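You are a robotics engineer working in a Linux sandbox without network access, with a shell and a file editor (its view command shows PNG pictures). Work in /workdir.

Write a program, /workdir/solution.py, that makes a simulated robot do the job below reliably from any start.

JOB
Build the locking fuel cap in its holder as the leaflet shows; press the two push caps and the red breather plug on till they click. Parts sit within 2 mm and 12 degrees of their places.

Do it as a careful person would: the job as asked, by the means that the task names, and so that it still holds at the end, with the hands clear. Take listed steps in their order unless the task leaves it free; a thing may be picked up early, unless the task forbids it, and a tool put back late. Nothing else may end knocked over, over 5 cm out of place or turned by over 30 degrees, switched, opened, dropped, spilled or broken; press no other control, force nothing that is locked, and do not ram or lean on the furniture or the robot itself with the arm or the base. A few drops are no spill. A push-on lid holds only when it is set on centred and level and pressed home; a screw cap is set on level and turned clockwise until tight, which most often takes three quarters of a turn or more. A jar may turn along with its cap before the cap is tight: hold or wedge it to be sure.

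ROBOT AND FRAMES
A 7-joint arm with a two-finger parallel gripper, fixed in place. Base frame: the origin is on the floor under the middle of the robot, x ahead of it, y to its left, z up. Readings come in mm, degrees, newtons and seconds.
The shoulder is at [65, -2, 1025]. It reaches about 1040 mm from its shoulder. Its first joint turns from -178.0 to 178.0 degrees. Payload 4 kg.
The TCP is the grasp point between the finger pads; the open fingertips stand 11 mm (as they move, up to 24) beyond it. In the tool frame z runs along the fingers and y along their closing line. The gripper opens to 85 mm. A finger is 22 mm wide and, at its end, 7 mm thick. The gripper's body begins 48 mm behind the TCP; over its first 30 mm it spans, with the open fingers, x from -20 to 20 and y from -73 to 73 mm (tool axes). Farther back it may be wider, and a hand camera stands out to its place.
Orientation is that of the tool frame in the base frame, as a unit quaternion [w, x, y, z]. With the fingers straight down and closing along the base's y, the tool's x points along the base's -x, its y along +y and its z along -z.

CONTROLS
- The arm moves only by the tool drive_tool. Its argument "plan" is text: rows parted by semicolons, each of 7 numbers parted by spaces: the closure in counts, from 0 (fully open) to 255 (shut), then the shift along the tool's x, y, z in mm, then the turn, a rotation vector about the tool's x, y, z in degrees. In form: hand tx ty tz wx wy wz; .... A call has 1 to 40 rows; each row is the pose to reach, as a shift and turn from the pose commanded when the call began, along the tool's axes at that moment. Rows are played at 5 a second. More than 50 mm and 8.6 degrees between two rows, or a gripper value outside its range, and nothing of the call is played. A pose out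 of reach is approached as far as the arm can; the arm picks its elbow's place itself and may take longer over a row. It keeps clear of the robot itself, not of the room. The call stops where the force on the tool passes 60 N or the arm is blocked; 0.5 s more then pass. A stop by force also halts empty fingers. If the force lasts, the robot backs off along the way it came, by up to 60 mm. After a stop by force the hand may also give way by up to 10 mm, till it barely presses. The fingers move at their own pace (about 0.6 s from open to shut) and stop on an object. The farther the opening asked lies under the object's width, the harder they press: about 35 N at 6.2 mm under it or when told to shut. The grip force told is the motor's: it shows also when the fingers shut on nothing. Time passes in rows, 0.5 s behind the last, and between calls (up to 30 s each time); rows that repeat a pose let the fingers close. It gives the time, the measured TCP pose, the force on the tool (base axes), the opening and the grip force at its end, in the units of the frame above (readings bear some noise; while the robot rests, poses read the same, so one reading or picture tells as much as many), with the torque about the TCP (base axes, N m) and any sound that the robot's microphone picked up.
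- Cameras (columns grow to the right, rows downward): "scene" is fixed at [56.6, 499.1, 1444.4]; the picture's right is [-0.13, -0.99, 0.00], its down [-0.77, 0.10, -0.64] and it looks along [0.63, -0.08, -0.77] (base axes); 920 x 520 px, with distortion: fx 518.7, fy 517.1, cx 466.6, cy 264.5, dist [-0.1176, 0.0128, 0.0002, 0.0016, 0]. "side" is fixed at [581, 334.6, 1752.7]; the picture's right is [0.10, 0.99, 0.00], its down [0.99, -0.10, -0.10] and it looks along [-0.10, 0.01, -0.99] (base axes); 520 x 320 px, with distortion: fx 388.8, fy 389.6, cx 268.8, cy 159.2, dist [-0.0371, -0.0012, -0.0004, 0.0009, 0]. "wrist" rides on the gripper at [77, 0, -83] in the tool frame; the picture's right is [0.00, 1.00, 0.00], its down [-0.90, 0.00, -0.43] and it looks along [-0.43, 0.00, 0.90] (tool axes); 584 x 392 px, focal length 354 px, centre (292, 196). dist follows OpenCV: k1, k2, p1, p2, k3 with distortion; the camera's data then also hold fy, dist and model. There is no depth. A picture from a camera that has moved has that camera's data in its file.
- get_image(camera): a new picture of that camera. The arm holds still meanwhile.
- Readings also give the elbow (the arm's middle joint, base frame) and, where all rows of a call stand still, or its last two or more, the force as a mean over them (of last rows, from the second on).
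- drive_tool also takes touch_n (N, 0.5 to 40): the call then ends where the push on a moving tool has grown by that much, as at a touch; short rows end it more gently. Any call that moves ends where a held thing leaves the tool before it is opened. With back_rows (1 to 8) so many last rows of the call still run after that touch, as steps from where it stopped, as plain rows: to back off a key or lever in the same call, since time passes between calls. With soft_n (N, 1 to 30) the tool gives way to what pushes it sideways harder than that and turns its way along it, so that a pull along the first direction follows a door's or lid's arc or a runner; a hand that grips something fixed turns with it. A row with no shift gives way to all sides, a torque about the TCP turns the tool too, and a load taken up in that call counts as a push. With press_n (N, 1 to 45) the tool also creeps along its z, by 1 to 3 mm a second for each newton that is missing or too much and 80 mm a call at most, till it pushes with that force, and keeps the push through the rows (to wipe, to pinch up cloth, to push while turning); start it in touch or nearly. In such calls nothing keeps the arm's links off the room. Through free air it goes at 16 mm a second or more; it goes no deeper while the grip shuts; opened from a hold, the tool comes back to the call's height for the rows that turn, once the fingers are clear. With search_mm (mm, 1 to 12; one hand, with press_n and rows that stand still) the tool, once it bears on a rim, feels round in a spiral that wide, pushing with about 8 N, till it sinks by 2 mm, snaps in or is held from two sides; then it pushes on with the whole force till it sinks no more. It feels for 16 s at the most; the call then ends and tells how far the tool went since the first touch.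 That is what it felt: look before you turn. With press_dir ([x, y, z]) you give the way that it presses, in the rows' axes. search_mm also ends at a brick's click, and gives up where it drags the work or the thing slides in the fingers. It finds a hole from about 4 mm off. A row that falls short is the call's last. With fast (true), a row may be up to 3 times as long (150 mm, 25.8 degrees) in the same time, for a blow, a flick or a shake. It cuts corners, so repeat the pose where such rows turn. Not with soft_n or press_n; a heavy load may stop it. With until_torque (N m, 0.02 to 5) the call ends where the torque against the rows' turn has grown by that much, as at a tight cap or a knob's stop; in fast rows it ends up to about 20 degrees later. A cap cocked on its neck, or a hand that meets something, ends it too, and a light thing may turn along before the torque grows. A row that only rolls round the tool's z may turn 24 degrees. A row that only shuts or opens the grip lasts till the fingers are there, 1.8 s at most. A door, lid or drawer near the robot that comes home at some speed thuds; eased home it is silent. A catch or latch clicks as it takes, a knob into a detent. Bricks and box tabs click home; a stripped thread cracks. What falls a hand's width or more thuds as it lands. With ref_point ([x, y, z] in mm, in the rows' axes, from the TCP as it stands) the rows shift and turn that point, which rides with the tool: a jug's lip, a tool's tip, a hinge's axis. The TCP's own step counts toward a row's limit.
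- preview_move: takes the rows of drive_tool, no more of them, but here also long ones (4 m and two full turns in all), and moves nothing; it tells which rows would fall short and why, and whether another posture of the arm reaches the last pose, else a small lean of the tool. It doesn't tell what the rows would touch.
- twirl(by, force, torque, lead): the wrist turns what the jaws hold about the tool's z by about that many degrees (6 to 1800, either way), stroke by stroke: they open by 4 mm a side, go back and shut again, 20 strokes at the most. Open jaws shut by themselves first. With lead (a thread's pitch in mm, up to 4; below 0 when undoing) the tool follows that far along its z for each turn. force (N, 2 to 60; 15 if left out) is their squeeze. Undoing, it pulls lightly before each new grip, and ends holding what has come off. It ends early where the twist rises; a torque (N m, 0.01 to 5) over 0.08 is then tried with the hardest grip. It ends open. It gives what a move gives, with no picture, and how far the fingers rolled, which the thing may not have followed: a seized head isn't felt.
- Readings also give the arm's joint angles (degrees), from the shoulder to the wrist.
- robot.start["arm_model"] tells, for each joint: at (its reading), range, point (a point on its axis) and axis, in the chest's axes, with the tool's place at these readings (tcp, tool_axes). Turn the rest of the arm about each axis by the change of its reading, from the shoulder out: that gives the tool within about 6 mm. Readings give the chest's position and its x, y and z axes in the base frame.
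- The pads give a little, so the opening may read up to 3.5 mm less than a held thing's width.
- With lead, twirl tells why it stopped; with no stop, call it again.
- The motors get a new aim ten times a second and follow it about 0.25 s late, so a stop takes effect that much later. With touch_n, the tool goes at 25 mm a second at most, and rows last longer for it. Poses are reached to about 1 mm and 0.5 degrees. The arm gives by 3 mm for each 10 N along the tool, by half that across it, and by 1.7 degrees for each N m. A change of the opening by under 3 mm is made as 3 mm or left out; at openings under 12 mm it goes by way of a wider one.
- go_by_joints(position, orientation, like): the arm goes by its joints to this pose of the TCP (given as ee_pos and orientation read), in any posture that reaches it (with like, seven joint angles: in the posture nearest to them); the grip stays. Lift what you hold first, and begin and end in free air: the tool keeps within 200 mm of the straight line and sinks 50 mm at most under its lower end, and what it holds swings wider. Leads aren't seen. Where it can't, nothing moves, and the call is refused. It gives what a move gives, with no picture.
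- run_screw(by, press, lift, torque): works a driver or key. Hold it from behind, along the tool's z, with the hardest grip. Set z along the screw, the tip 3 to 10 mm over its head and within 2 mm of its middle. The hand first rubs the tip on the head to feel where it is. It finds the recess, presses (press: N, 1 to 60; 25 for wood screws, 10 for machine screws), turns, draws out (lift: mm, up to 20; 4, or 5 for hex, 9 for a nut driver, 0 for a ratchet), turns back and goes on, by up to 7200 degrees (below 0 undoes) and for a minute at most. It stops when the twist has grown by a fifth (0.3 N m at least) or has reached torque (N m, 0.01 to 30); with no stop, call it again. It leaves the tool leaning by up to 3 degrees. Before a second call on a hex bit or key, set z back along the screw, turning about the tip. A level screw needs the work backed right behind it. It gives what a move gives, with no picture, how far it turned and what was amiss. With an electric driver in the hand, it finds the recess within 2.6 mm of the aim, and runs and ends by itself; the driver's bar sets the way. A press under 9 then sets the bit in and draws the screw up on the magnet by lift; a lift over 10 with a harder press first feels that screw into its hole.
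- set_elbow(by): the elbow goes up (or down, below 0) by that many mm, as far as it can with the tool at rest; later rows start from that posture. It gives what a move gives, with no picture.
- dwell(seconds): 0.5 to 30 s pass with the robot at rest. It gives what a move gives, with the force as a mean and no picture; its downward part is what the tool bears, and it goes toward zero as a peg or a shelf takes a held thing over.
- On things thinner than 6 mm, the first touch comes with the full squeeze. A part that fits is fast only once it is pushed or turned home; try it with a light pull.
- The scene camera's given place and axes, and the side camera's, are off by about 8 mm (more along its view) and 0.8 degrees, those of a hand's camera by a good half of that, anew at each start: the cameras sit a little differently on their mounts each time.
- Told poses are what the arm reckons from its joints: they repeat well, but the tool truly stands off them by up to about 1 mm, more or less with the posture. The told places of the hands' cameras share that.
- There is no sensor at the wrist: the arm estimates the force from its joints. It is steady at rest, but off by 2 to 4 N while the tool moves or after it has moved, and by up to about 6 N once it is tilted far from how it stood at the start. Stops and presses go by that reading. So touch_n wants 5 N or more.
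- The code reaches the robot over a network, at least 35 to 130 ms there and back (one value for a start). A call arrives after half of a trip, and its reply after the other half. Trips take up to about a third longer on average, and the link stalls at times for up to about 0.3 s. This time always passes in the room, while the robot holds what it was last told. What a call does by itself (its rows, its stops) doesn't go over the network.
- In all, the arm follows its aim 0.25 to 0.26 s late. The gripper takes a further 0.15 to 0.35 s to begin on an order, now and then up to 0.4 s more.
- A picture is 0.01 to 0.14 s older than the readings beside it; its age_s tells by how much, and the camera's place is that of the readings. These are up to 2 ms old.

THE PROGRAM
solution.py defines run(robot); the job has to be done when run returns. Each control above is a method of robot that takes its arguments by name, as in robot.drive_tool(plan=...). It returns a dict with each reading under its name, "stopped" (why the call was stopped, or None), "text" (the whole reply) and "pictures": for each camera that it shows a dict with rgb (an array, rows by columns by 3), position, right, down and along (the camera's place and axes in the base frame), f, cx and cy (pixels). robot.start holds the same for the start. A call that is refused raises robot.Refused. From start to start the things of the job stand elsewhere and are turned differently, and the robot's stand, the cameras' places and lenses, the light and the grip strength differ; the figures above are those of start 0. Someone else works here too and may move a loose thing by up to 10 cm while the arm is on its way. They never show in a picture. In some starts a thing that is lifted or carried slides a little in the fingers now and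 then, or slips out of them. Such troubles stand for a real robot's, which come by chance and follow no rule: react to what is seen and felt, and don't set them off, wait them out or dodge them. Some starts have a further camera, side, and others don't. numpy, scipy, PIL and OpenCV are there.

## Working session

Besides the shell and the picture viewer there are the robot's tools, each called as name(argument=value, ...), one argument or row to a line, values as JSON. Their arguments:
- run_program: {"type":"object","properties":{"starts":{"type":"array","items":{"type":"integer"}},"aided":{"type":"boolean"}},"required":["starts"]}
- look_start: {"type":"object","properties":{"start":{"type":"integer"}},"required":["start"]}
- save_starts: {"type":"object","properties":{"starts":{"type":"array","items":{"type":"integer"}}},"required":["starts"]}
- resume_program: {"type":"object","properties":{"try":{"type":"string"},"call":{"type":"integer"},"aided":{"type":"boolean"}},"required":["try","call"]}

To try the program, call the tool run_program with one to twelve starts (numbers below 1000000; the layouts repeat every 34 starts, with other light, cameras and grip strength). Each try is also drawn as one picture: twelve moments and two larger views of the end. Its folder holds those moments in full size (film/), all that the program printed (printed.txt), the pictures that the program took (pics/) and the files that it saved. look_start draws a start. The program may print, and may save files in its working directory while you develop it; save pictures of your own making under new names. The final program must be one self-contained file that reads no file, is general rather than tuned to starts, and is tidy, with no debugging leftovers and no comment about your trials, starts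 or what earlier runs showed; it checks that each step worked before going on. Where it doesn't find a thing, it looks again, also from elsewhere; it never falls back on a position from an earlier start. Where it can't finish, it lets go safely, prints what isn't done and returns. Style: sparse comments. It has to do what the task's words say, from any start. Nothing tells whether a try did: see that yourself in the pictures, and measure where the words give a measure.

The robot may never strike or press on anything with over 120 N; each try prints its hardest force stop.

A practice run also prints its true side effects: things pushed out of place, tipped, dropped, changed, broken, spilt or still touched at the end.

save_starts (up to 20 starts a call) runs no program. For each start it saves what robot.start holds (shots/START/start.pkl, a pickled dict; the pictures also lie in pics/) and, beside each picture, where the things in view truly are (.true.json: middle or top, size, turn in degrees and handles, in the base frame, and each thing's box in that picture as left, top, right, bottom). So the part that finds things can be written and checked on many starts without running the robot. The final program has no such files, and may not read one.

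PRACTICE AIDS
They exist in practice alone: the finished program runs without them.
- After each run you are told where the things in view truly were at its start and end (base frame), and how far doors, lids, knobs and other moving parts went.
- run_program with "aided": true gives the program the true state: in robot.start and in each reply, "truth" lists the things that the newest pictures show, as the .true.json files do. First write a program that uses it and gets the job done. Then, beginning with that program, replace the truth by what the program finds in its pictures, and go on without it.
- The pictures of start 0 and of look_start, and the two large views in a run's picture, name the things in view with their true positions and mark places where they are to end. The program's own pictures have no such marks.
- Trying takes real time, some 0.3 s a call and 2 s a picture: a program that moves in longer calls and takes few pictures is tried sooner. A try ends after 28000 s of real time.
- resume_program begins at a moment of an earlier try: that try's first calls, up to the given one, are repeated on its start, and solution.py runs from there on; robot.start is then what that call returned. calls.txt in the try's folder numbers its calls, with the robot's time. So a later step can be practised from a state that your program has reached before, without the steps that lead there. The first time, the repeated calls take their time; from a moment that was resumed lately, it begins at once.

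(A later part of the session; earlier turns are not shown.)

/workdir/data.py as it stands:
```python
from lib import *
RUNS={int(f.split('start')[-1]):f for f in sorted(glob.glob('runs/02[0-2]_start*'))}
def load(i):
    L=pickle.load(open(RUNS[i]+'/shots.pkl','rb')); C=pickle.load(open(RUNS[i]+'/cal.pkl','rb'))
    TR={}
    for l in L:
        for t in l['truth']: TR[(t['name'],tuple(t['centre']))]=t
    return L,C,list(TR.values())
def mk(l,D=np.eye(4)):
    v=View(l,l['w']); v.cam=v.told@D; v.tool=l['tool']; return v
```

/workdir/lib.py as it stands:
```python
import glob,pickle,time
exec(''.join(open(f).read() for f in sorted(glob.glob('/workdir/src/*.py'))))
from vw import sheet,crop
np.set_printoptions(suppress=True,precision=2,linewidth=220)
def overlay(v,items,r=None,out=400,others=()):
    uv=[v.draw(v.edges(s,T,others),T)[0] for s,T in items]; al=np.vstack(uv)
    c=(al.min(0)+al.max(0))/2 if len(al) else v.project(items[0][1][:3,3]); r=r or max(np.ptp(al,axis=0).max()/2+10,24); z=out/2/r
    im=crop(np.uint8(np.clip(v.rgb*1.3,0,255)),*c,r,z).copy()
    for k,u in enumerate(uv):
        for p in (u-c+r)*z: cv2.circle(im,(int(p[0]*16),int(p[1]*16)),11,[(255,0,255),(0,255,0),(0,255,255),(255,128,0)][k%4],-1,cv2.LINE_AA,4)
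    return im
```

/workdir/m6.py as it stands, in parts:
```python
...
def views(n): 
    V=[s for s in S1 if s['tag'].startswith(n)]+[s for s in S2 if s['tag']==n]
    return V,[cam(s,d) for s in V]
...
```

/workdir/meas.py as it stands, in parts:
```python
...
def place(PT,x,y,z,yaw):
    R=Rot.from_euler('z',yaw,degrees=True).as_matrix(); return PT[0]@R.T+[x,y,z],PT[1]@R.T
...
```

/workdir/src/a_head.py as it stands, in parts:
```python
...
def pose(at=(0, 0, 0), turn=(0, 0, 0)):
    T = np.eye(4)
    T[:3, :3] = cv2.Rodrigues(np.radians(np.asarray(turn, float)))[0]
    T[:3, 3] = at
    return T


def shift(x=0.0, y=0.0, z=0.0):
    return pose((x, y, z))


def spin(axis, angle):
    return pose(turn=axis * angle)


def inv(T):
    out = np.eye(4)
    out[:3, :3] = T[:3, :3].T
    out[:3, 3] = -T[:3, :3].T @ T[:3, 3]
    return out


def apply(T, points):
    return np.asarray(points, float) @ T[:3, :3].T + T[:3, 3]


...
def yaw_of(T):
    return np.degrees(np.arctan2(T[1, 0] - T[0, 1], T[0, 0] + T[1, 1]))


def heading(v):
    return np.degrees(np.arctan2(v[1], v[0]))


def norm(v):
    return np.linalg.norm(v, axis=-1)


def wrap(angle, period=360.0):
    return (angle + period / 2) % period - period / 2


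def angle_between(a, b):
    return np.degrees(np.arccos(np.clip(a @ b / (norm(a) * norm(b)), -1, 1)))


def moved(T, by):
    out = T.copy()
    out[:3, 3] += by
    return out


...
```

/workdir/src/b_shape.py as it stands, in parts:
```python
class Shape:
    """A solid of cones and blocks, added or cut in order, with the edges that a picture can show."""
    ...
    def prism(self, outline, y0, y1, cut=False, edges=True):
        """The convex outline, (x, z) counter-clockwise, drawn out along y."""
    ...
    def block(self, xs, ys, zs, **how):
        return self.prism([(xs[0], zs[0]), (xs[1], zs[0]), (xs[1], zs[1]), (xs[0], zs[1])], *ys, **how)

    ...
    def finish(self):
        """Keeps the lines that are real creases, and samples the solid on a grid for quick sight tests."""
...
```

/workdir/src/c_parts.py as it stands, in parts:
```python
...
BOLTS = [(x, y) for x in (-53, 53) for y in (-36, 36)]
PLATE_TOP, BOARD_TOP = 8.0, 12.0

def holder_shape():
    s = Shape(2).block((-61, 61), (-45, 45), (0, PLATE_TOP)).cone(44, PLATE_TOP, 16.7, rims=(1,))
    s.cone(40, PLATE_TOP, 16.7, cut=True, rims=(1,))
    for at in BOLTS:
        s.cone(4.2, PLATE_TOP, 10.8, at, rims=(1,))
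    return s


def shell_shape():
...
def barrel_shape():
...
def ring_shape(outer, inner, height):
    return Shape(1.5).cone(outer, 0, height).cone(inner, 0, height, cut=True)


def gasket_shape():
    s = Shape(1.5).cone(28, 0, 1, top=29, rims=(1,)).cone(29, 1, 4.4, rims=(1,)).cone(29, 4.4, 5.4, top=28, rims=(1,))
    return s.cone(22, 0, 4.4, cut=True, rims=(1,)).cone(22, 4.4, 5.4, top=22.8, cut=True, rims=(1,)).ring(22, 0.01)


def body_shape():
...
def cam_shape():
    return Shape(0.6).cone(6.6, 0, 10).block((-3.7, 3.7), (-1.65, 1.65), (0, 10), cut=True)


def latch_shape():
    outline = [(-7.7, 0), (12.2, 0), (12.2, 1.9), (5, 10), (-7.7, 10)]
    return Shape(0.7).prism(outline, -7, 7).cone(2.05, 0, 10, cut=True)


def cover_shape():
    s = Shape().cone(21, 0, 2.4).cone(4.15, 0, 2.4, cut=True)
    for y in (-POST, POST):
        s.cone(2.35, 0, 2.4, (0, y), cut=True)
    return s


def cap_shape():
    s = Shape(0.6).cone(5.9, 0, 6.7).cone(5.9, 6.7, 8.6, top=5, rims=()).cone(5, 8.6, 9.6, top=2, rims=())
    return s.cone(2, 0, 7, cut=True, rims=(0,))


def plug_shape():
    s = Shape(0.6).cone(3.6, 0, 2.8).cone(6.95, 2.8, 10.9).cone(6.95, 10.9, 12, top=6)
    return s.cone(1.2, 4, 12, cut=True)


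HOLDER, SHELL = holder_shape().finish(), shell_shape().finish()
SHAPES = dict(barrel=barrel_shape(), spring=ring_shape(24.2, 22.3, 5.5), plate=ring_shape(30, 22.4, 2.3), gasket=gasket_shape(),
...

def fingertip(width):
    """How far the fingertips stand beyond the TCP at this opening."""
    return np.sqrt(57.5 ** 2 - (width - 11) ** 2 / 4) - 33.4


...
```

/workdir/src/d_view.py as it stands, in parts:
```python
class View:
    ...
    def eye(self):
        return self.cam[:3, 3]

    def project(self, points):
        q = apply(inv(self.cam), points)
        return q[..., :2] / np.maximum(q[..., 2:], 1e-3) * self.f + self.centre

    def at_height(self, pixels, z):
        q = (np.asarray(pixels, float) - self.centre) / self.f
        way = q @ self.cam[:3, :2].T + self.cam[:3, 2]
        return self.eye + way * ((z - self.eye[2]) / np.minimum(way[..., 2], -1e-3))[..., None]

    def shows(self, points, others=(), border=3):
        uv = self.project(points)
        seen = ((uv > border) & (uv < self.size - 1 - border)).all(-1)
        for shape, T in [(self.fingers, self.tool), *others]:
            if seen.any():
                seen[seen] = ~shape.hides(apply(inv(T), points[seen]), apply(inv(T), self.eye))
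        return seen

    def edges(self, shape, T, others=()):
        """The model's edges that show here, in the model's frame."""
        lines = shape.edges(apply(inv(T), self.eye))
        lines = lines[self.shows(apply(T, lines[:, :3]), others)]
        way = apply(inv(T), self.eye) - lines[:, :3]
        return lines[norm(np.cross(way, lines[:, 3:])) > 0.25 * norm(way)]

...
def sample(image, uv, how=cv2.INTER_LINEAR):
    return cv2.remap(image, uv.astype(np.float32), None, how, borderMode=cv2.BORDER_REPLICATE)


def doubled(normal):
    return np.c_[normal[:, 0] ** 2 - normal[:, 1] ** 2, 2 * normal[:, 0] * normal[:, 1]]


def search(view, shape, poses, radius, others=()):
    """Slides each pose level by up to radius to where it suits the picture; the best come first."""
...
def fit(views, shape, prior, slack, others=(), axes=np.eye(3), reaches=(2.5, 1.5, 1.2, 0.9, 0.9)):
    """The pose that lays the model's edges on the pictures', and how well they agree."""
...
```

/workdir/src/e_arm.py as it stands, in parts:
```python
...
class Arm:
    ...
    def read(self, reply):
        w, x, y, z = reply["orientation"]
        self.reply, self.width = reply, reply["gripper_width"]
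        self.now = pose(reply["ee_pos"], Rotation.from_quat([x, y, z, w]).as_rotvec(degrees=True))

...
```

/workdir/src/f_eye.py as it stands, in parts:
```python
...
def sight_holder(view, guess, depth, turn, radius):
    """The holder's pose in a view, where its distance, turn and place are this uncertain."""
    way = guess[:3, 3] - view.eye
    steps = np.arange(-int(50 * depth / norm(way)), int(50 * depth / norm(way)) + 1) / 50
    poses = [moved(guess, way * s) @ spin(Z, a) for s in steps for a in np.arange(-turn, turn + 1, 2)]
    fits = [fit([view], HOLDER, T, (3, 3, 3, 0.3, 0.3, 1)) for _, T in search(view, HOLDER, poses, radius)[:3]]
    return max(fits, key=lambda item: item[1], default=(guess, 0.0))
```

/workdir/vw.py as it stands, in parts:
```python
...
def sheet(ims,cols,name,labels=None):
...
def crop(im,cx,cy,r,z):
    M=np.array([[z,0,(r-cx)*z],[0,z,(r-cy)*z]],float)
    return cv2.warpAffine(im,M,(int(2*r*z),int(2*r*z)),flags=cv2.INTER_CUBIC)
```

View /workdir/pics/a.png

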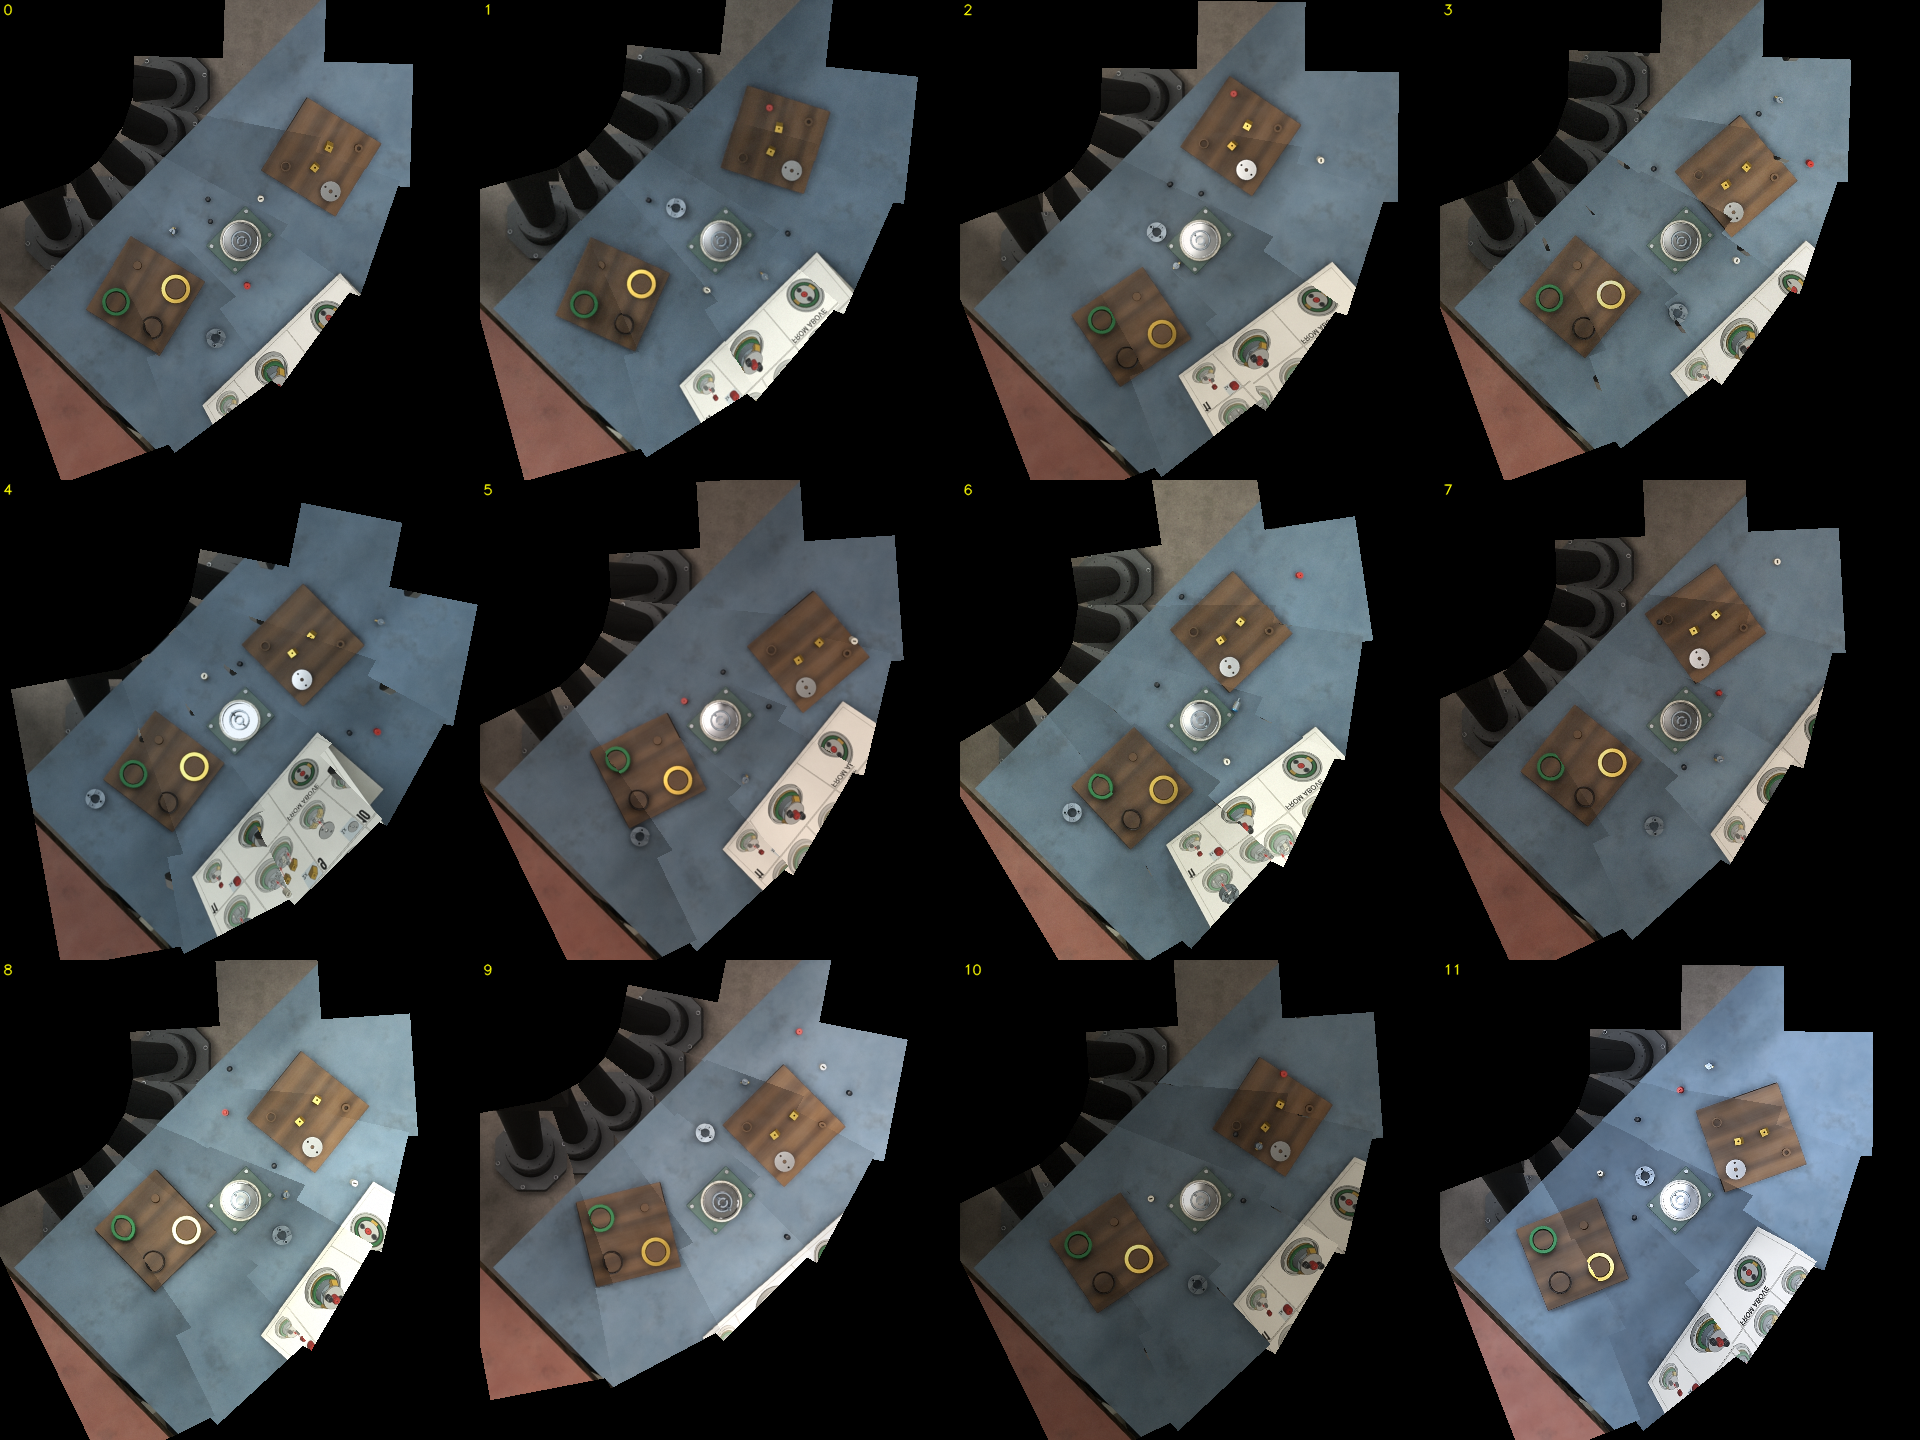

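```bash
cd /workdir && cat > c7.py <<'E'
from data import *
NAME={'fuel cap barrel':'barrel','seal spring':'spring','seal plate':'plate','rubber gasket':'gasket','latch body':'body','drive cam':'cam','brass latch':'latch','latch cover':'cover','push cap':'cap','breather plug':'plug'}
def lg(rgb):
    l=np.log(np.asarray(rgb,float)+8); return np.stack([l[...,0]-l[...,1],l[...,2]-l[...,1],l.mean(-1)],-1)
def circ(r,z,n=16):
    a=np.arange(n)*2*np.pi/n; return np.c_[r*np.cos(a),r*np.sin(a),z+0*a]
TOP=dict(barrel=circ(5,20.4),spring=circ(23.3,5),plate=circ(26,2.3),gasket=circ(25.5,5),body=circ(17,10),cam=circ(5,10),latch=circ(4,10),cover=circ(9,2.4),cap=circ(3,9),plug=circ(4,12))
R={}
if __name__=='__main__':
  for i in sorted(RUNS):
    L,C,TR=load(i); H=C['H']
    V=[mk(l,C['D']) for l in L if l['tag']=='survey']
    def col(v,pts):
        ok=v.shows(pts)
        return np.median(lg(sample(v.rgb,v.project(pts[ok])[:,None])[:,0]),0) if ok.sum()>len(pts)*.7 else None
    b0=col(V[2],apply(H,circ(100,0,60))); R.setdefault('bench0',[]).append(b0)
    for v in V:
        px=lg(cv2.blur(v.rgb,(5,5)))[::4,::4].reshape(-1,3); m=norm(px[:,:2]-b0[:2])<.1; b=np.median(px[m],0); R.setdefault('bench',[]).append(b-b0); R.setdefault('share',[]).append([m.mean()]*3)
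        ref=np.r_[b0[:2],b[2]]
        def add(n,pts):
            c=col(v,pts)
            if c is not None: R.setdefault(n,[]).append(c-ref)
        add('cream',apply(H,circ(42,16.7))); add('green',apply(H,np.array([[52,0,8],[-52,0,8],[52,15,8],[-52,15,8.]])))
        for t in TR:
            P=pose((*t['centre'][:2],t['foot_top_z'][0]),Z*t['yaw'])
            if t['name'] in NAME and t['tilt']<5: add(NAME[t['name']],apply(P,TOP[NAME[t['name']]]))
            if 'board' in t['name']: add('board',apply(P,circ(90,12,40)))
            if t['name']=='leaflet': add('paper',apply(P,np.c_[np.linspace(-150,150,30),np.full(30,-80),np.full(30,30)]))
  for n,r in R.items():
    r=np.array(r); print('%-7s'%n,len(r),*[np.percentile(r[:,k],[0,5,50,95,100]) for k in range(3)])
E
python c7.py
```

```text
bench0  26 [-0.21 -0.19 -0.14 -0.1  -0.09] [0.   0.04 0.09 0.14 0.17] [4.39 4.5  4.72 4.94 5.  ]
bench   130 [-0.02 -0.01 -0.01 -0.    0.  ] [-0.01 -0.    0.    0.01  0.02] [-0.27 -0.17 -0.02  0.15  0.24]
share   130 [0.26 0.35 0.5  0.63 0.69] [0.26 0.35 0.5  0.63 0.69] [0.26 0.35 0.5  0.63 0.69]
spring  52 [0.21 0.22 0.26 0.29 0.32] [-0.26 -0.24 -0.19 -0.15 -0.15] [-1.   -0.98 -0.82 -0.62 -0.57]
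plate   64 [0.11 0.16 0.32 0.34 0.36] [-0.94 -0.9  -0.84 -0.53 -0.1 ] [-0.05  0.05  0.34  0.66  0.71]
gasket  51 [-0.58 -0.56 -0.52 -0.49 -0.42] [-0.55 -0.54 -0.52 -0.5  -0.49] [-0.38 -0.32 -0.23 -0.18 -0.16]
board   87 [0.3  0.31 0.33 0.35 0.36] [-0.33 -0.31 -0.29 -0.27 -0.27] [-0.46 -0.38 -0.31 -0.23 -0.16]
barrel  48 [0.04 0.04 0.06 0.07 0.08] [-0.09 -0.04 -0.03 -0.02 -0.02] [-0.02 -0.    0.2   0.44  0.47]
body    49 [0.04 0.04 0.05 0.06 0.08] [-0.05 -0.04 -0.03 -0.02 -0.01] [-0.    0.04  0.27  0.49  0.52]
cap     105 [0.01 0.03 0.09 0.13 0.14] [-0.08 -0.06 -0.04 -0.01  0.01] [-0.95 -0.8  -0.63 -0.47 -0.36]
plug    46 [0.74 0.8  0.95 1.16 1.18] [-0.21 -0.2  -0.14 -0.12 -0.12] [-0.31 -0.23 -0.08  0.08  0.12]
cream   61 [0.14 0.15 0.16 0.17 0.17] [-0.17 -0.17 -0.15 -0.14 -0.09] [0.39 0.46 0.56 0.64 0.7 ]
green   37 [-0.09 -0.08 -0.05 -0.    0.  ] [-0.16 -0.16 -0.15 -0.13 -0.13] [-0.25 -0.21 -0.15  0.02  0.09]
cam     48 [0.1  0.14 0.16 0.17 0.18] [-0.18 -0.17 -0.16 -0.08 -0.05] [0.39 0.46 0.63 0.73 0.78]
latch   112 [0.15 0.21 0.33 0.36 0.38] [-0.98 -0.94 -0.84 -0.68 -0.55] [-0.35 -0.21  0.12  0.47  0.56]
cover   55 [0.1  0.13 0.14 0.16 0.2 ] [-0.14 -0.12 -0.1  -0.07 -0.07] [0.19 0.25 0.52 0.84 0.89]
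paper   24 [0.14 0.14 0.15 0.16 0.17] [-0.16 -0.16 -0.15 -0.12 -0.1 ] [0.12 0.27 0.49 0.67 0.75]
```

```bash
cd /workdir && python - <<'E'
s=open('src/c_parts.py').read()
a=s.index("HOLDER, SHELL = holder_shape()"); b=s.index("def fingertip(width)")
s=s[:a]+'''def circle(r, z, n=16):
    a = np.linspace(0, 2 * np.pi, n, endpoint=False)
    return np.c_[r * np.cos(a), r * np.sin(a), np.full(n, z)]


class Kind:
    """A kind of part. Its core lies inside the solid; tint is its colour against white, shade its contrast."""

    def __init__(self, name, shape, radius, height, core, tint, shade=0, period=0, count=1, flips=False, rolls=()):
        self.name, self.shape, self.radius, self.height = name, shape.finish(), radius, height
        self.core, self.tint, self.shade, self.period, self.count = circle(*core), np.array(tint), shade, period, count
        self.middle, self.large = Z * height / 2, radius > 15
        self.rests = [np.eye(4)] + [shift(z=height) @ spin(X, 180)] * flips
        self.rests += [shift(-height / 2, 0, radius) @ spin(Y, 90) @ spin(Z, roll) for roll in rolls]

    def resting_poses(self, at):
        """Every way to rest over this point, in lists of one attitude each."""
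        for rest in self.rests:
            period = 360 if abs(rest[2, 2]) < 0.5 else self.period
            yield [pose(at, Z * yaw) @ rest for yaw in range(0, period or 1, 15)]


HOLDER, SHELL = holder_shape().finish(), shell_shape().finish()
BOARD = Shape(6).block((-95, 95), (-95, 95), (0, BOARD_TOP)).finish()
LEAFLET = Shape(6).prism([(0, 0), (192, 0), (141, 265)], -210, 210).finish()
STEEL, BRASS, WOOD = (-0.1, 0.12), (0.17, -0.65), (0.17, -0.14)
BARREL = Kind("barrel", barrel_shape(), 6.8, 29.8, (4, 17), STEEL, period=180, rolls=(55, 90, 125))
SPRING = Kind("spring", ring_shape(24.2, 22.3, 5.5), 24.2, 5.5, (23.3, 3), (0.03, 0.02), shade=-1)
PLATE = Kind("plate", ring_shape(30, 22.4, 2.3), 30, 2.3, (26, 1), BRASS)
GASKET = Kind("gasket", gasket_shape(), 29, 5.4, (25.5, 3), (-0.65, -0.35))
BODY = Kind("body", body_shape(), 21, 17.3, (17, 5), STEEL, period=180)
CAM = Kind("cam", cam_shape(), 6.6, 10, (4.8, 7), (0, 0), shade=1, period=180, rolls=(0, 60, 120))
LATCH = Kind("latch", latch_shape(), 7, 10, (4, 6), BRASS, period=360, count=2)
COVER = Kind("cover", cover_shape(), 21, 2.4, (9, 1), (-0.02, 0.04))
CAP = Kind("cap", cap_shape(), 5.9, 9.6, (3.5, 5), (-0.05, 0.08), shade=-1, count=2, flips=True, rolls=(0,))
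PLUG = Kind("plug", plug_shape(), 6.95, 12, (4, 7), (0.8, 0), flips=True, rolls=(0,))
COVER.period = 180
KINDS = [BARREL, SPRING, PLATE, GASKET, BODY, CAM, LATCH, COVER, CAP, PLUG]


'''+s[b:]
s=s.replace('(-0.02, 0.04))\n','(-0.02, 0.04), period=180)\n').replace("COVER.period = 180\n","")
s=s.replace("PLATE_TOP, BOARD_TOP = 8.0, 12.0","PLATE_TOP, BOARD_TOP, PEDESTAL_TOP = 8.0, 12.0, 20.0")
open('src/c_parts.py','w').write(s)
s=open('src/d_view.py').read()
s=s.replace('''    def edges(self, shape, T, others=()):''','''    def tones(self, points):
        """Log colours at the points that show: red and blue against green, and brightness."""
        seen = self.shows(points)
        col, row = self.project(points[seen]).round().astype(int).T
        r, g, b = np.log((self.image[row, col] / 16) ** 2 + 2).T
        return seen, np.c_[r - g, b - g, (r + g + b) / 3]

    def edges(self, shape, T, others=()):''')
open('src/d_view.py','w').write(s)
s=open('src/f_eye.py').read()
s+='''

def peaks(response, apart, least):
    """Pixels of the local maxima, strongest first."""
    row, col = np.nonzero((response >= cv2.dilate(response, np.ones((int(apart) | 1,) * 2))) & (response > least))
    return np.c_[col, row][np.argsort(-response[row, col])]


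def roundness(view, radii):
    """For each pixel, how well circles of these radii round it suit the picture's edges."""
    half = int(max(radii)) + 3
    offset = np.mgrid[-half:half + 1, -half:half + 1][::-1].reshape(2, -1).T
    weight = sum(np.maximum(1 - abs(norm(offset) - r), 0) for r in radii)
    stamp = doubled(offset / np.maximum(norm(offset), 1)[:, None]) * (weight / weight.sum())[:, None]
    stamp = stamp.reshape(2 * half + 1, -1, 2)
    return sum(cv2.filter2D(view.grain[..., k], -1, stamp[..., k], borderType=cv2.BORDER_CONSTANT) for k in (0, 1))


def spot_holder(view):
    """The holder's pose in a view from straight above, at any distance, and how well it suits."""
    rings = []
    for distance in np.geomspace(220, 700, 40):
        _, score, _, at = cv2.minMaxLoc(roundness(view, view.f / distance * np.array([44, 39.5])))
        rings.append((score, view.at_height(at, view.eye[2] - distance) - 16 * Z))
    fits, tried = [], []
    for _, at in sorted(rings, key=lambda item: -item[0]):
        if len(tried) < 3 and all(norm(at - other) > 25 for other in tried):
            tried.append(at)
            found = search(view, HOLDER, [pose(at, Z * yaw) for yaw in range(-90, 90, 3)], 4)
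            fits += [sight_holder(view, T, 16, 2, 4) for _, T in found[:1]]
    return max(fits, key=lambda item: item[1], default=(None, 0.0))
'''
open('src/f_eye.py','w').write(s)
E
cat > src/g_scene.py <<'E'


class Part:
    def __init__(self, kind, T, score=0.0):
        self.kind, self.T, self.score = kind, T, score

    @property
    def middle(self):
        return apply(self.T, self.kind.middle)

    @property
    def points(self):
        return apply(self.T, self.kind.hull)


class Chart:
    """The views' colours laid out on a level plane round the holder."""
    CELL, CELLS = 3.0, 400

    def __init__(self, views, scene, height):
        steps = (np.arange(self.CELLS) - self.CELLS // 2) * self.CELL
        self.points = np.dstack([*np.meshgrid(steps, steps), np.full((self.CELLS,) * 2, height)]) + scene.holder[:3, 3]
        self.tones, nearest = np.full(self.points.shape, np.nan), np.full(self.points.shape[:2], np.inf)
        for view in views:
            seen, tones = view.tones(self.points)
            on_bench = norm(tones[:, :2] - scene.bench_tint) < 0.08
            if on_bench.any():
                distance = norm(self.points[seen] - view.eye)
                tones = tones - np.r_[scene.white, np.median(tones[on_bench, 2])]
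                self.tones[seen] = np.where((distance < nearest[seen])[:, None], tones, self.tones[seen])
                nearest[seen] = np.minimum(distance, nearest[seen])

    def match(self, mask, stamp, yaws):
        """The pose at which a stamp, a function of x and y, agrees best with the mask."""
        signs = np.where(np.isnan(self.tones[..., 0]), 0, mask * 2 - 1).astype(np.float32)
        y, x = np.mgrid[-78:79, -78:79] * self.CELL
        found = []
        for yaw in yaws:
            c, s = np.cos(np.radians(yaw)), np.sin(np.radians(yaw))
            kernel = stamp(c * x + s * y, c * y - s * x)
            kernel = np.where(kernel > 0, 0.5 / (kernel > 0).sum(), 0.5 * kernel / (kernel < 0).sum())
            _, score, _, (col, row) = cv2.minMaxLoc(cv2.filter2D(signs, -1, kernel, borderType=cv2.BORDER_CONSTANT))
            found.append((score, pose(self.points[row, col], Z * yaw)))
        return max(found, key=lambda item: item[0])


def board_stamp(x, y):
    out = np.maximum(abs(x), abs(y)) - 95
    return np.where(abs(out) < 18, -np.sign(out), 0)


def leaflet_stamp(x, y):
    out = np.maximum(-x, abs(y) - 210)
    return np.where((out < 15) & (x < 15), -np.sign(out), 0)


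class Scene:
    """What stands on the bench."""

    def __init__(self, holder, views):
        self.holder, self.bench = holder, holder[2, 3]
        self.white, self.bench_tint = (np.median(np.vstack([view.tones(apply(holder, ring))[1] for view in views]), 0)[:2]
                                       for ring in (circle(42, 16.7, 40), circle(90, 0, 40)))
        self.leaflet, self.boards, self.pedestals, self.loose = None, [], [], []
        self.built = [(HOLDER, holder), (SHELL, holder @ shift(z=PLATE_TOP))]

    def find_leaflet(self, views):
        chart = Chart(views, self, 0)
        paper = (norm(chart.tones[..., :2]) < 0.09) & (chart.tones[..., 2] > 0.05)
        away = round(heading(self.holder[:3, 3]))
        score, T = chart.match(paper, leaflet_stamp, range(away - 90, away + 90))
        self.leaflet = T if score > 0.3 else None
        return score

    def find_boards(self, views):
        chart = Chart(views, self, BOARD_TOP)
        wood, self.boards = norm(chart.tones[..., :2] - WOOD) < 0.13, []
        for _ in range(2):
            score, T = chart.match(wood, board_stamp, np.arange(0, 90, 1.5))
            if score > 0.4:
                self.boards.append(fit(views, BOARD, moved(T, -BOARD_TOP * Z), (2, 2, 0.01, 0.01, 0.01, 1))[0])
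                wood &= abs(apply(inv(T), chart.points)[..., :2]).max(-1) > 100

    def ground(self, at):
        """The height of the flat top at this place."""
        for T, half, top in [(self.holder, (61, 45), PLATE_TOP)] + [(T, (95, 95), BOARD_TOP) for T in self.boards]:
            if (abs(apply(inv(T), at)[:2]) < half).all():
                return self.bench + top
        return self.bench

    def likeness(self, views, kind, T):
        """How well the colour at this pose suits the kind, from 0 to 1."""
        found = []
        for view in views:
            inner = view.tones(apply(T, kind.core))[1]
            outer = view.tones(apply(T, kind.middle) + circle(kind.radius + 7, 0))[1]
            if len(inner) > 7 and len(outer) > 3:
                inner = np.median(inner, 0)
                tint = inner[:2] - self.white
                # Glare and dimness take colour away.
                expected = kind.tint * np.clip(tint @ kind.tint / (kind.tint @ kind.tint + 1e-9), 0.55, 1.3)
                slack = 0.09 + 0.25 * norm(kind.tint) + 0.06 * (kind.shade < 0)
                contrast = np.clip((inner[2] - np.median(outer[:, 2])) * kind.shade / 0.2, 0, 1) if kind.shade else 1
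                found.append(np.exp(-(norm(tint - expected) / slack) ** 4 / 2) * contrast)
        return np.mean(found) if found else 0.0

    def recognise(self, views, kind, at, radius, others=()):
        """The resting pose near this point on a flat top that suits the views best."""
        found = [Part(kind, pose(at))]
        for poses in kind.resting_poses(at):
            for _, T in search(views[0], kind.shape, poses, radius, others)[:2]:
                likeness = self.likeness(views, kind, T)
                if likeness > 0.2:
                    T, agreement = fit(views, kind.shape, T, (2, 2, 0.01, 0.01, 0.01, 6 if poses[1:] else 0.01), others)
                    found.append(Part(kind, T, agreement * self.likeness(views, kind, T)))
        return max(found, key=lambda part: part.score)

    def seeds(self, views, large):
        """Places where the views from straight above show a round or a small thing."""
        found, screens = [], [(LEAFLET, self.leaflet)] if self.leaflet is not None else []
        for view in views:
            scale = view.f / (view.eye[2] - self.bench - 15)
            if large:
                pixels = peaks(np.max([roundness(view, [r * scale]) for r in (20.6, 21.5, 22.5)], 0), 20 * scale, 0.3)
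            else:
                mean = cv2.GaussianBlur(np.dstack([view.grain, norm(view.grain)]), (0, 0), 6 * scale)
                pixels = peaks(mean[..., 2] - norm(mean[..., :2]), 14 * scale, 0.24)
            for pixel in pixels:
                ground = self.ground(view.at_height(pixel, self.bench + 15))
                at = view.at_height(pixel, ground + 8)
                tints = view.tones(at + circle(36 if large else 20, 0))[1][:, :2]
                on_top = np.minimum(norm(tints - self.bench_tint), norm(tints - self.white - WOOD)) < 0.1
                fixed = min(norm(apply(inv(self.holder), at)[:2] - BOLTS).min() - 7, norm(at - self.holder[:3, 3]) - 46)
                if on_top.sum() > 2 and fixed > 0 and view.shows(at + circle(8, 0), screens).all():
                    found.append((norm(at - view.eye), np.r_[at[:2], ground]))
        places = []
        for _, at in sorted(found, key=lambda item: item[0]):
            if all(norm(at - other) > 8 for other in places):
                places.append(at)
        return places

    def find_parts(self, views, wanted):
        """Adds the wanted kinds of parts, one for each entry, as far as the views show them."""
        wanted = list(wanted)
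        for large in (True, False):
            kinds, found = [kind for kind in KINDS if kind in wanted and kind.large == large], []
            for at in self.seeds(views, large) if kinds else ():
                near = sorted((view for view in views if view.shows(at + circle(12, 8)).all()),
                              key=lambda view: norm(view.eye - at))[:2]
                if near and not self.taken(at, 0):
                    raised = large and at[2] > self.bench + PLATE_TOP + 1
                    for z in [at[2]] + [self.bench + PEDESTAL_TOP] * raised:
                        found += [self.recognise(near, kind, np.r_[at[:2], z], 8) for kind in kinds]
            for part in sorted(found, key=lambda part: -part.score):
                if part.score > 0.25 and part.kind in wanted and not self.taken(part.middle, part.kind.radius - 2):
                    wanted.remove(part.kind)
                    self.loose.append(part)
        return wanted

    def taken(self, at, radius):
        return any(norm((part.middle - at)[:2]) < part.kind.radius + radius for part in self.loose)
E
cat > c8.py <<'E'
from data import *
from c7 import NAME
import sys
from multiprocessing import Pool
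cv2.setNumThreads(1)
def one(i):
    L,C,TR=load(i); H=C['H']; t0=time.time(); out=[]
    fs=[(spot_holder(mk(l)),l) for l in L if l['tag']=='find']
    out.append('%d find '%i+' '.join('%.2f%s'%(q,'*' if T is not None and norm(T[:3,3]-H[:3,3])<30 and abs(wrap(yaw_of(T)-yaw_of(H),180))<4 else '') for (T,q),l in fs)); t1=time.time()
    V=[mk(l,C['D']) for l in L if l['tag']=='survey']
    S=Scene(H,V); q=S.find_leaflet(V); S.find_boards(V); t2=time.time()
    for t in TR:
        P=pose((*t['centre'][:2],740),Z*t['yaw'])
        if t['name']=='leaflet' and S.leaflet is not None: E=inv(P)@S.leaflet; out.append('leaf %.2f %s %.1f'%(q,E[:2,3].round(),yaw_of(E)))
        if 'board' in t['name']: out.append('b%.1f'%min([norm(B[:2,3]-P[:2,3]) for B in S.boards]+[999]))
    miss=S.find_parts(V,[k for k in KINDS for _ in range(k.count)]); t3=time.time()
    for p in S.loose:
        t=min([t for t in TR if NAME.get(t['name'])==p.kind.name],key=lambda t:norm(t['centre']-p.middle)); d=norm(t['centre']-p.middle); tilt=angle_between(p.T[:3,2],Z)
        if d>4 or p.score<.45 or abs(tilt-t['tilt'])>30: out.append('%s(%.2f d%.0f t%.0f/%.0f)'%(p.kind.name,p.score,d,tilt,t['tilt']))
    return ' '.join(out)+' MISS %s'%[k.name for k in miss]*bool(miss)+' t %.0f %.0f %.0f n %d'%(t1-t0,t2-t1,t3-t2,len(S.seeds(V,False)))
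if __name__=='__main__':
    with Pool(2) as p:
        for r in p.imap(one,list(map(int,sys.argv[1:])) or sorted(RUNS)): print(r,flush=True)
E
OMP_NUM_THREADS=1 python c8.py 0 1 2 3
```

```text
multiprocessing.pool.RemoteTraceback: 
"""
Traceback (most recent call last):
  File "/workdir/c8.py", line 16, in one
    miss=S.find_parts(V,[k for k in KINDS for _ in range(k.count)]); t3=time.time()
  File "<string>", line 818, in find_parts
TypeError: can't multiply sequence by non-int of type 'numpy.bool'
"""

The above exception was the direct cause of the following exception:

Traceback (most recent call last):
  File "/workdir/c8.py", line 23, in <module>
    for r in p.imap(one,list(map(int,sys.argv[1:])) or sorted(RUNS)): print(r,flush=True)
             ~~~~~~^^^^^^^^^^^^^^^^^^^^^^^^^^^^^^^^^^^^^^^^^^^^^^^^^
TypeError: can't multiply sequence by non-int of type 'numpy.bool'
```

```bash
cd /workdir && ls src && sed -i 's/\* raised:/* bool(raised):/' src/g_scene.py && OMP_NUM_THREADS=1 python c8.py 0 1 2 3
```

```text
a_head.py
b_shape.py
c_parts.py
d_view.py
e_arm.py
f_eye.py
g_scene.py
0 find 0.61 0.87* b0.2 b1.2 leaf 0.92 [  3. -93.] 90.0 t 4 2 72 n 123
1 find 0.76* b0.8 leaf 0.93 [  0. -93.] 90.0 b2.0 barrel(0.35 d1 t0/0) t 2 2 50 n 88
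2 find 0.87* b0.9 leaf 0.93 [  0. -95.] 90.0 b1.4 barrel(0.44 d1 t0/0) t 2 2 90 n 148
3 find 0.43 0.83* b0.9 b1.3 leaf 0.96 [ -0. -93.] 90.0 spring(0.55 d9 t0/0) t 3 3 55 n 89
```

```bash
cd /workdir && cat > c9.py <<'E'
from data import *
from c7 import NAME
R={};F=[];RL={};FL=[]
for i in sorted(RUNS):
    L,C,TR=load(i); V=[mk(l,C['D']) for l in L if l['tag']=='survey']
    best={}
    for v in V:
        sc=v.f/(v.eye[2]-755)
        g=v.grain*norm(v.grain)[...,None]
        mean=cv2.GaussianBlur(np.dstack([g,norm(g)]),(0,0),6*sc); r=mean[...,2]-norm(mean[...,:2])
        rl=np.max([roundness(v,[q*sc]) for q in (20.6,21.5,22.5)],0)
        F.append([len(peaks(r,14*sc,t)) for t in (.15,.2,.25,.3)]+[len(peaks(rl,20*sc,t)) for t in (.3,.4,.5)])
        for t in TR:
            if t['name'] in NAME and v.shows(np.array(t['centre'])+circle(20,0)).all():
                n=NAME[t['name']]; c=v.project(np.array(t['centre'])).round().astype(int); m=rl if n in('spring','plate','gasket','body','cover') else r
                k=(n,tuple(t['centre'])); best[k]=max(best.get(k,0),m[c[1]-7:c[1]+8,c[0]-7:c[0]+8].max())
    for k,b in best.items(): R.setdefault(k[0],[]).append(b)
for n,r in R.items(): print(n,len(r),np.percentile(r,[0,10,50,100]))
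print(np.percentile(F,[50,90,100],axis=0))
L,C,TR=load(0); v=mk(L[0]); T,q=spot_holder(v); print(T[:3,3],q,len(v.edges(HOLDER,T)))
sheet([overlay(v,[(HOLDER,T)],r=200)],1,'a')
E
python c9.py
```

```text
spring 26 [0.94 0.95 0.96 0.98]
plate 26 [0.98 0.99 0.99 1.  ]
gasket 26 [0.95 0.96 0.97 0.98]
barrel 26 [0.33 0.47 0.58 0.69]
body 26 [0.73 0.76 0.93 0.99]
cap 52 [0.28 0.56 0.63 0.72]
plug 26 [0.55 0.58 0.66 0.73]
cam 26 [0.52 0.58 0.65 0.76]
latch 52 [0.64 0.68 0.74 0.79]
cover 26 [0.98 0.99 0.99 1.  ]
[[66.  48.  39.  34.  21.   5.   3. ]
 [82.  68.  59.  53.  32.1 12.   7.1]
 [98.  90.  81.  77.  47.  18.  12. ]]
[343.66 451.79 399.9 ] 0.6094449041380519 576
```

View /workdir/pics/a.png

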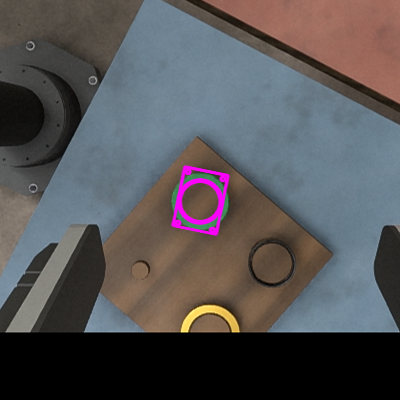

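```bash
cd /workdir && python - <<'E'
s=open('src/f_eye.py').read()
s=s.replace('''            fits += [sight_holder(view, T, 16, 2, 4) for _, T in found[:1]]
''','''            for T, _ in [sight_holder(view, T, 16, 2, 4) for _, T in found[:1]]:
                lines = view.edges(HOLDER, T)
                outline = lines[(norm(lines[:, :2]) > 45) & (lines[:, 2] == PLATE_TOP)]
                fits.append((T, view.agreement(outline, T) * min(len(outline) / 170, 1)))
''')
s=s.replace('''def spot_holder''','''def busyness(view, radius):
    """For each pixel, how much of its surroundings is edges that run in different directions."""
    grain = view.grain * norm(view.grain)[..., None]
    mean = cv2.GaussianBlur(np.dstack([grain, norm(grain)]), (0, 0), radius)
    return mean[..., 2] - norm(mean[..., :2])


def spot_holder''')
open('src/f_eye.py','w').write(s)
s=open('src/g_scene.py').read()
s=s.replace('''20 * scale, 0.3)''','''20 * scale, 0.5)''')
s=s.replace('''                mean = cv2.GaussianBlur(np.dstack([view.grain, norm(view.grain)]), (0, 0), 6 * scale)
                pixels = peaks(mean[..., 2] - norm(mean[..., :2]), 14 * scale, 0.24)
''','''                pixels = peaks(busyness(view, 6 * scale), 14 * scale, 0.25)
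''')
a=s.index("    def likeness"); b=s.index("    def seeds")
s=s[:a]+'''    def likeness(self, views, kind, T):
        """How well the colour at this pose suits the kind, from 0 to 1."""
        found = []
        for view in views:
            inner = view.tones(apply(T, kind.core))[1]
            outer = view.tones(apply(T, kind.middle) + circle(kind.radius + 7, 0))[1]
            if len(inner) > 7 and len(outer) > 3:
                found.append(kind.likeness(np.median(inner, 0) - np.r_[self.white, np.median(outer[:, 2])]))
        return np.mean(found) if found else 0.0

    def has_colour(self, view, kind, at):
        """Whether anything close to this point has the kind's colour."""
        disc = np.vstack([circle(r, kind.core[0, 2]) for r in norm(kind.core[0, :2]) + np.arange(-3, 4, 1.5)])
        inner, outer = view.tones(at + disc)[1], view.tones(at + circle(kind.radius + 9, 0))[1]
        return len(outer) > 3 and (kind.likeness(inner - np.r_[self.white, np.median(outer[:, 2])]) > 0.5).sum() > 6

    def recognise(self, views, kind, at, radius, others=(), enough=1.0):
        """The resting pose near this point on a flat top that suits the views best."""
        best = Part(kind, pose(at))
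        for poses in kind.resting_poses(at):
            for suits, T in search(views[0], kind.shape, poses, radius, others)[:2]:
                if suits > 0.15 and self.likeness(views, kind, T) > 0.2:
                    T, agreement = fit(views, kind.shape, T, (2, 2, 0.01, 0.01, 0.01, 6 if poses[1:] else 0.01), others)
                    best = max(best, Part(kind, T, agreement * self.likeness(views, kind, T)), key=lambda part: part.score)
            if best.score > enough:
                break
        return best

'''+s[b:]
a=s.index("    def find_parts"); b=s.index("    def taken")
s=s[:a]+'''    def find_parts(self, views, wanted):
        """Adds the wanted kinds of parts, one for each entry, as far as the views show them. Gives the rest."""
        wanted, seeds = list(wanted), {large: self.seeds(views, large) for large in (True, False)}
        for kinds in ((PLATE, GASKET, SPRING, BODY, COVER), (PLUG, LATCH, CAM, CAP), (BARREL,)):
            found = []
            for at in seeds[kinds[0].large]:
                near = sorted((view for view in views if view.shows(at + circle(12, 8)).all()),
                              key=lambda view: norm(view.eye - at))[:2]
                places = [at]
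                if kinds[0].large and at[2] > self.bench + PLATE_TOP + 1:
                    places.append(np.r_[at[:2], self.bench + PEDESTAL_TOP])
                if near and not self.taken(at, 4):
                    found += [self.recognise(near, kind, place, 8, enough=0.55) for kind in kinds for place in places
                              if kind in wanted and self.has_colour(near[0], kind, place)]
            for part in sorted(found, key=lambda part: -part.score):
                if part.score > 0.25 and part.kind in wanted and not self.taken(part.middle, part.kind.radius - 2):
                    wanted.remove(part.kind)
                    self.loose.append(part)
        return wanted

'''+s[b:]
open('src/g_scene.py','w').write(s)
s=open('src/c_parts.py').read()
s=s.replace('''    def resting_poses(self, at):''','''    def likeness(self, tone):
        """How well tones, taken against white and the surroundings, suit this kind. Glare takes colour away."""
        strength = np.clip(tone[..., :2] @ self.tint / (self.tint @ self.tint + 1e-9), 0.55, 1.3)
        miss = norm(tone[..., :2] - strength[..., None] * self.tint) / (0.09 + 0.25 * norm(self.tint) + 0.06 * (self.shade < 0))
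        return np.exp(-miss ** 4 / 2) * (np.clip(tone[..., 2] * self.shade / 0.2, 0, 1) if self.shade else 1)

    def resting_poses(self, at):''')
s=s.replace("Shape(6).prism([(0, 0), (192, 0), (141, 265)]","Shape(6).prism([(0, 0), (190, 0), (139, 265)]")
open('src/c_parts.py','w').write(s)
E
OMP_NUM_THREADS=1 python c8.py
```

```text
0 find 0.41 0.75* b0.2 b1.2 leaf 0.92 [  3. -93.] 90.0 t 3 2 13 n 46
1 find 0.50* b0.8 leaf 0.93 [  0. -93.] 90.0 b2.0 barrel(0.35 d1 t0/0) t 2 3 13 n 40
2 find 0.79* b0.9 leaf 0.93 [  0. -95.] 90.0 b1.4 barrel(0.44 d1 t0/0) t 2 3 16 n 60
3 find 0.13 0.71* b0.9 b1.3 leaf 0.96 [ -0. -93.] 90.0 spring(0.55 d9 t0/0) t 3 2 11 n 34
4 find 0.49 0.74* b1.2 leaf 0.95 [ -9. -95.] 90.0 b0.4 barrel(0.42 d1 t0/0) t 3 2 13 n 44
5 find 0.67* b0.6 leaf 0.97 [ -1. -94.] 90.0 b1.2 spring(0.70 d9 t0/0) barrel(0.34 d1 t0/0) t 2 2 14 n 52
6 find 0.41 0.62* b1.0 leaf 0.95 [ -5. -95.] 90.0 b2.1 barrel(0.39 d2 t90/90) t 4 3 13 n 42
7 find 0.77* b0.8 b0.9 leaf 0.90 [ -2. -95.] 90.0 plug(0.76 d1 t0/90) barrel(0.43 d1 t0/0) t 2 3 11 n 31
8 find 0.85* b0.9 leaf 0.95 [ -1. -93.] 90.0 b0.6 plug(0.85 d1 t0/180) barrel(0.40 d1 t0/0) t 2 2 12 n 44
9 find 0.77* b1.2 b1.4 leaf 0.88 [ -0. -92.] 91.0 t 2 3 10 n 45
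10 find 0.74* b0.8 leaf 0.94 [  1. -92.] 91.0 b1.0 latch(0.73 d4 t0/0) t 2 2 11 n 38
11 find 0.48 b1.4 leaf 0.95 [ -1. -95.] 90.0 b0.8 t 1 3 14 n 57
12 find 0.49 0.80* b0.6 leaf 0.93 [  5. -93.] 90.0 b1.5 t 4 2 13 n 49
13 find 0.43 0.63* b1.5 leaf 0.92 [  4. -95.] 90.0 b0.8 plug(0.82 d1 t0/180) barrel(0.45 d2 t0/0) t 3 2 12 n 43
14 find 0.61* leaf 0.93 [ -3. -94.] 89.0 b1.3 b0.6 gasket(0.91 d8 t0/0) barrel(0.37 d1 t0/0) t 2 2 8 n 28
15 find 0.69* b1.5 leaf 0.94 [ -0. -95.] 90.0 b2.4 latch(0.68 d4 t0/0) latch(0.68 d4 t0/0) barrel(0.42 d2 t0/0) t 2 2 13 n 40
16 find 0.27 0.72* b1.2 leaf 0.89 [  1. -94.] 89.0 b1.6 cap(0.43 d3 t0/89) barrel(0.42 d1 t0/0) t 4 3 13 n 38
17 find 0.19 0.80* b0.7 b0.8 leaf 0.96 [  3. -94.] 90.0 cap(0.66 d2 t0/180) barrel(0.34 d2 t0/0) t 4 3 14 n 47
18 find 0.46 0.88* b1.0 leaf 0.89 [ -3. -95.] 90.0 b0.4 t 4 2 10 n 42
19 find 0.66* b1.3 leaf 0.94 [ -4. -95.] 90.0 b2.1 barrel(0.45 d1 t0/0) t 2 3 16 n 48
20 find 0.33 0.61* b1.6 leaf 0.90 [  1. -93.] 91.0 b2.3 latch(0.59 d4 t0/0) t 4 2 9 n 28
21 find 0.81* leaf 0.95 [  5. -94.] 90.0 b0.6 b1.5 barrel(0.43 d1 t0/0) t 2 4 12 n 44
22 find 0.75* b0.9 leaf 0.96 [ -3. -95.] 90.0 b1.3 body(0.60 d4 t0/13) plug(0.88 d0 t0/180) barrel(0.35 d316 t0/90) t 2 2 14 n 54
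23 find 0.66* b0.6 b1.0 leaf 0.93 [ -0. -96.] 90.0 barrel(0.45 d2 t0/0) t 2 3 15 n 47
24 find 0.34 0.77* b1.3 b1.1 leaf 0.74 [-15. -95.] 89.0 t 3 3 11 n 45
25 find 0.26 0.74* b1.1 leaf 0.94 [ -7. -95.] 90.0 b0.9 barrel(0.39 d1 t0/0) t 3 3 13 n 46
```

```bash
cd /workdir && cat > c10.py <<'E'
from data import *
ims=[];lab=[]
for i in sorted(RUNS)[:26]:
    L,C,TR=load(i); V=[mk(l,C['D']) for l in L if l['tag']=='survey']
    t=[t for t in TR if t['name']=='fuel cap barrel'][0]; c=np.array(t['centre'])
    near=sorted((v for v in V if v.shows(c+circle(12,0)).all()),key=lambda v:norm(v.eye-c))[:2]
    for v in near: ims.append(crop(np.uint8(np.clip(v.rgb*1.2,0,255)),*v.project(c),24,3)); lab.append(i)
sheet(ims,12,'a',lab)
E
python c10.py
```

```text
(no output)
```

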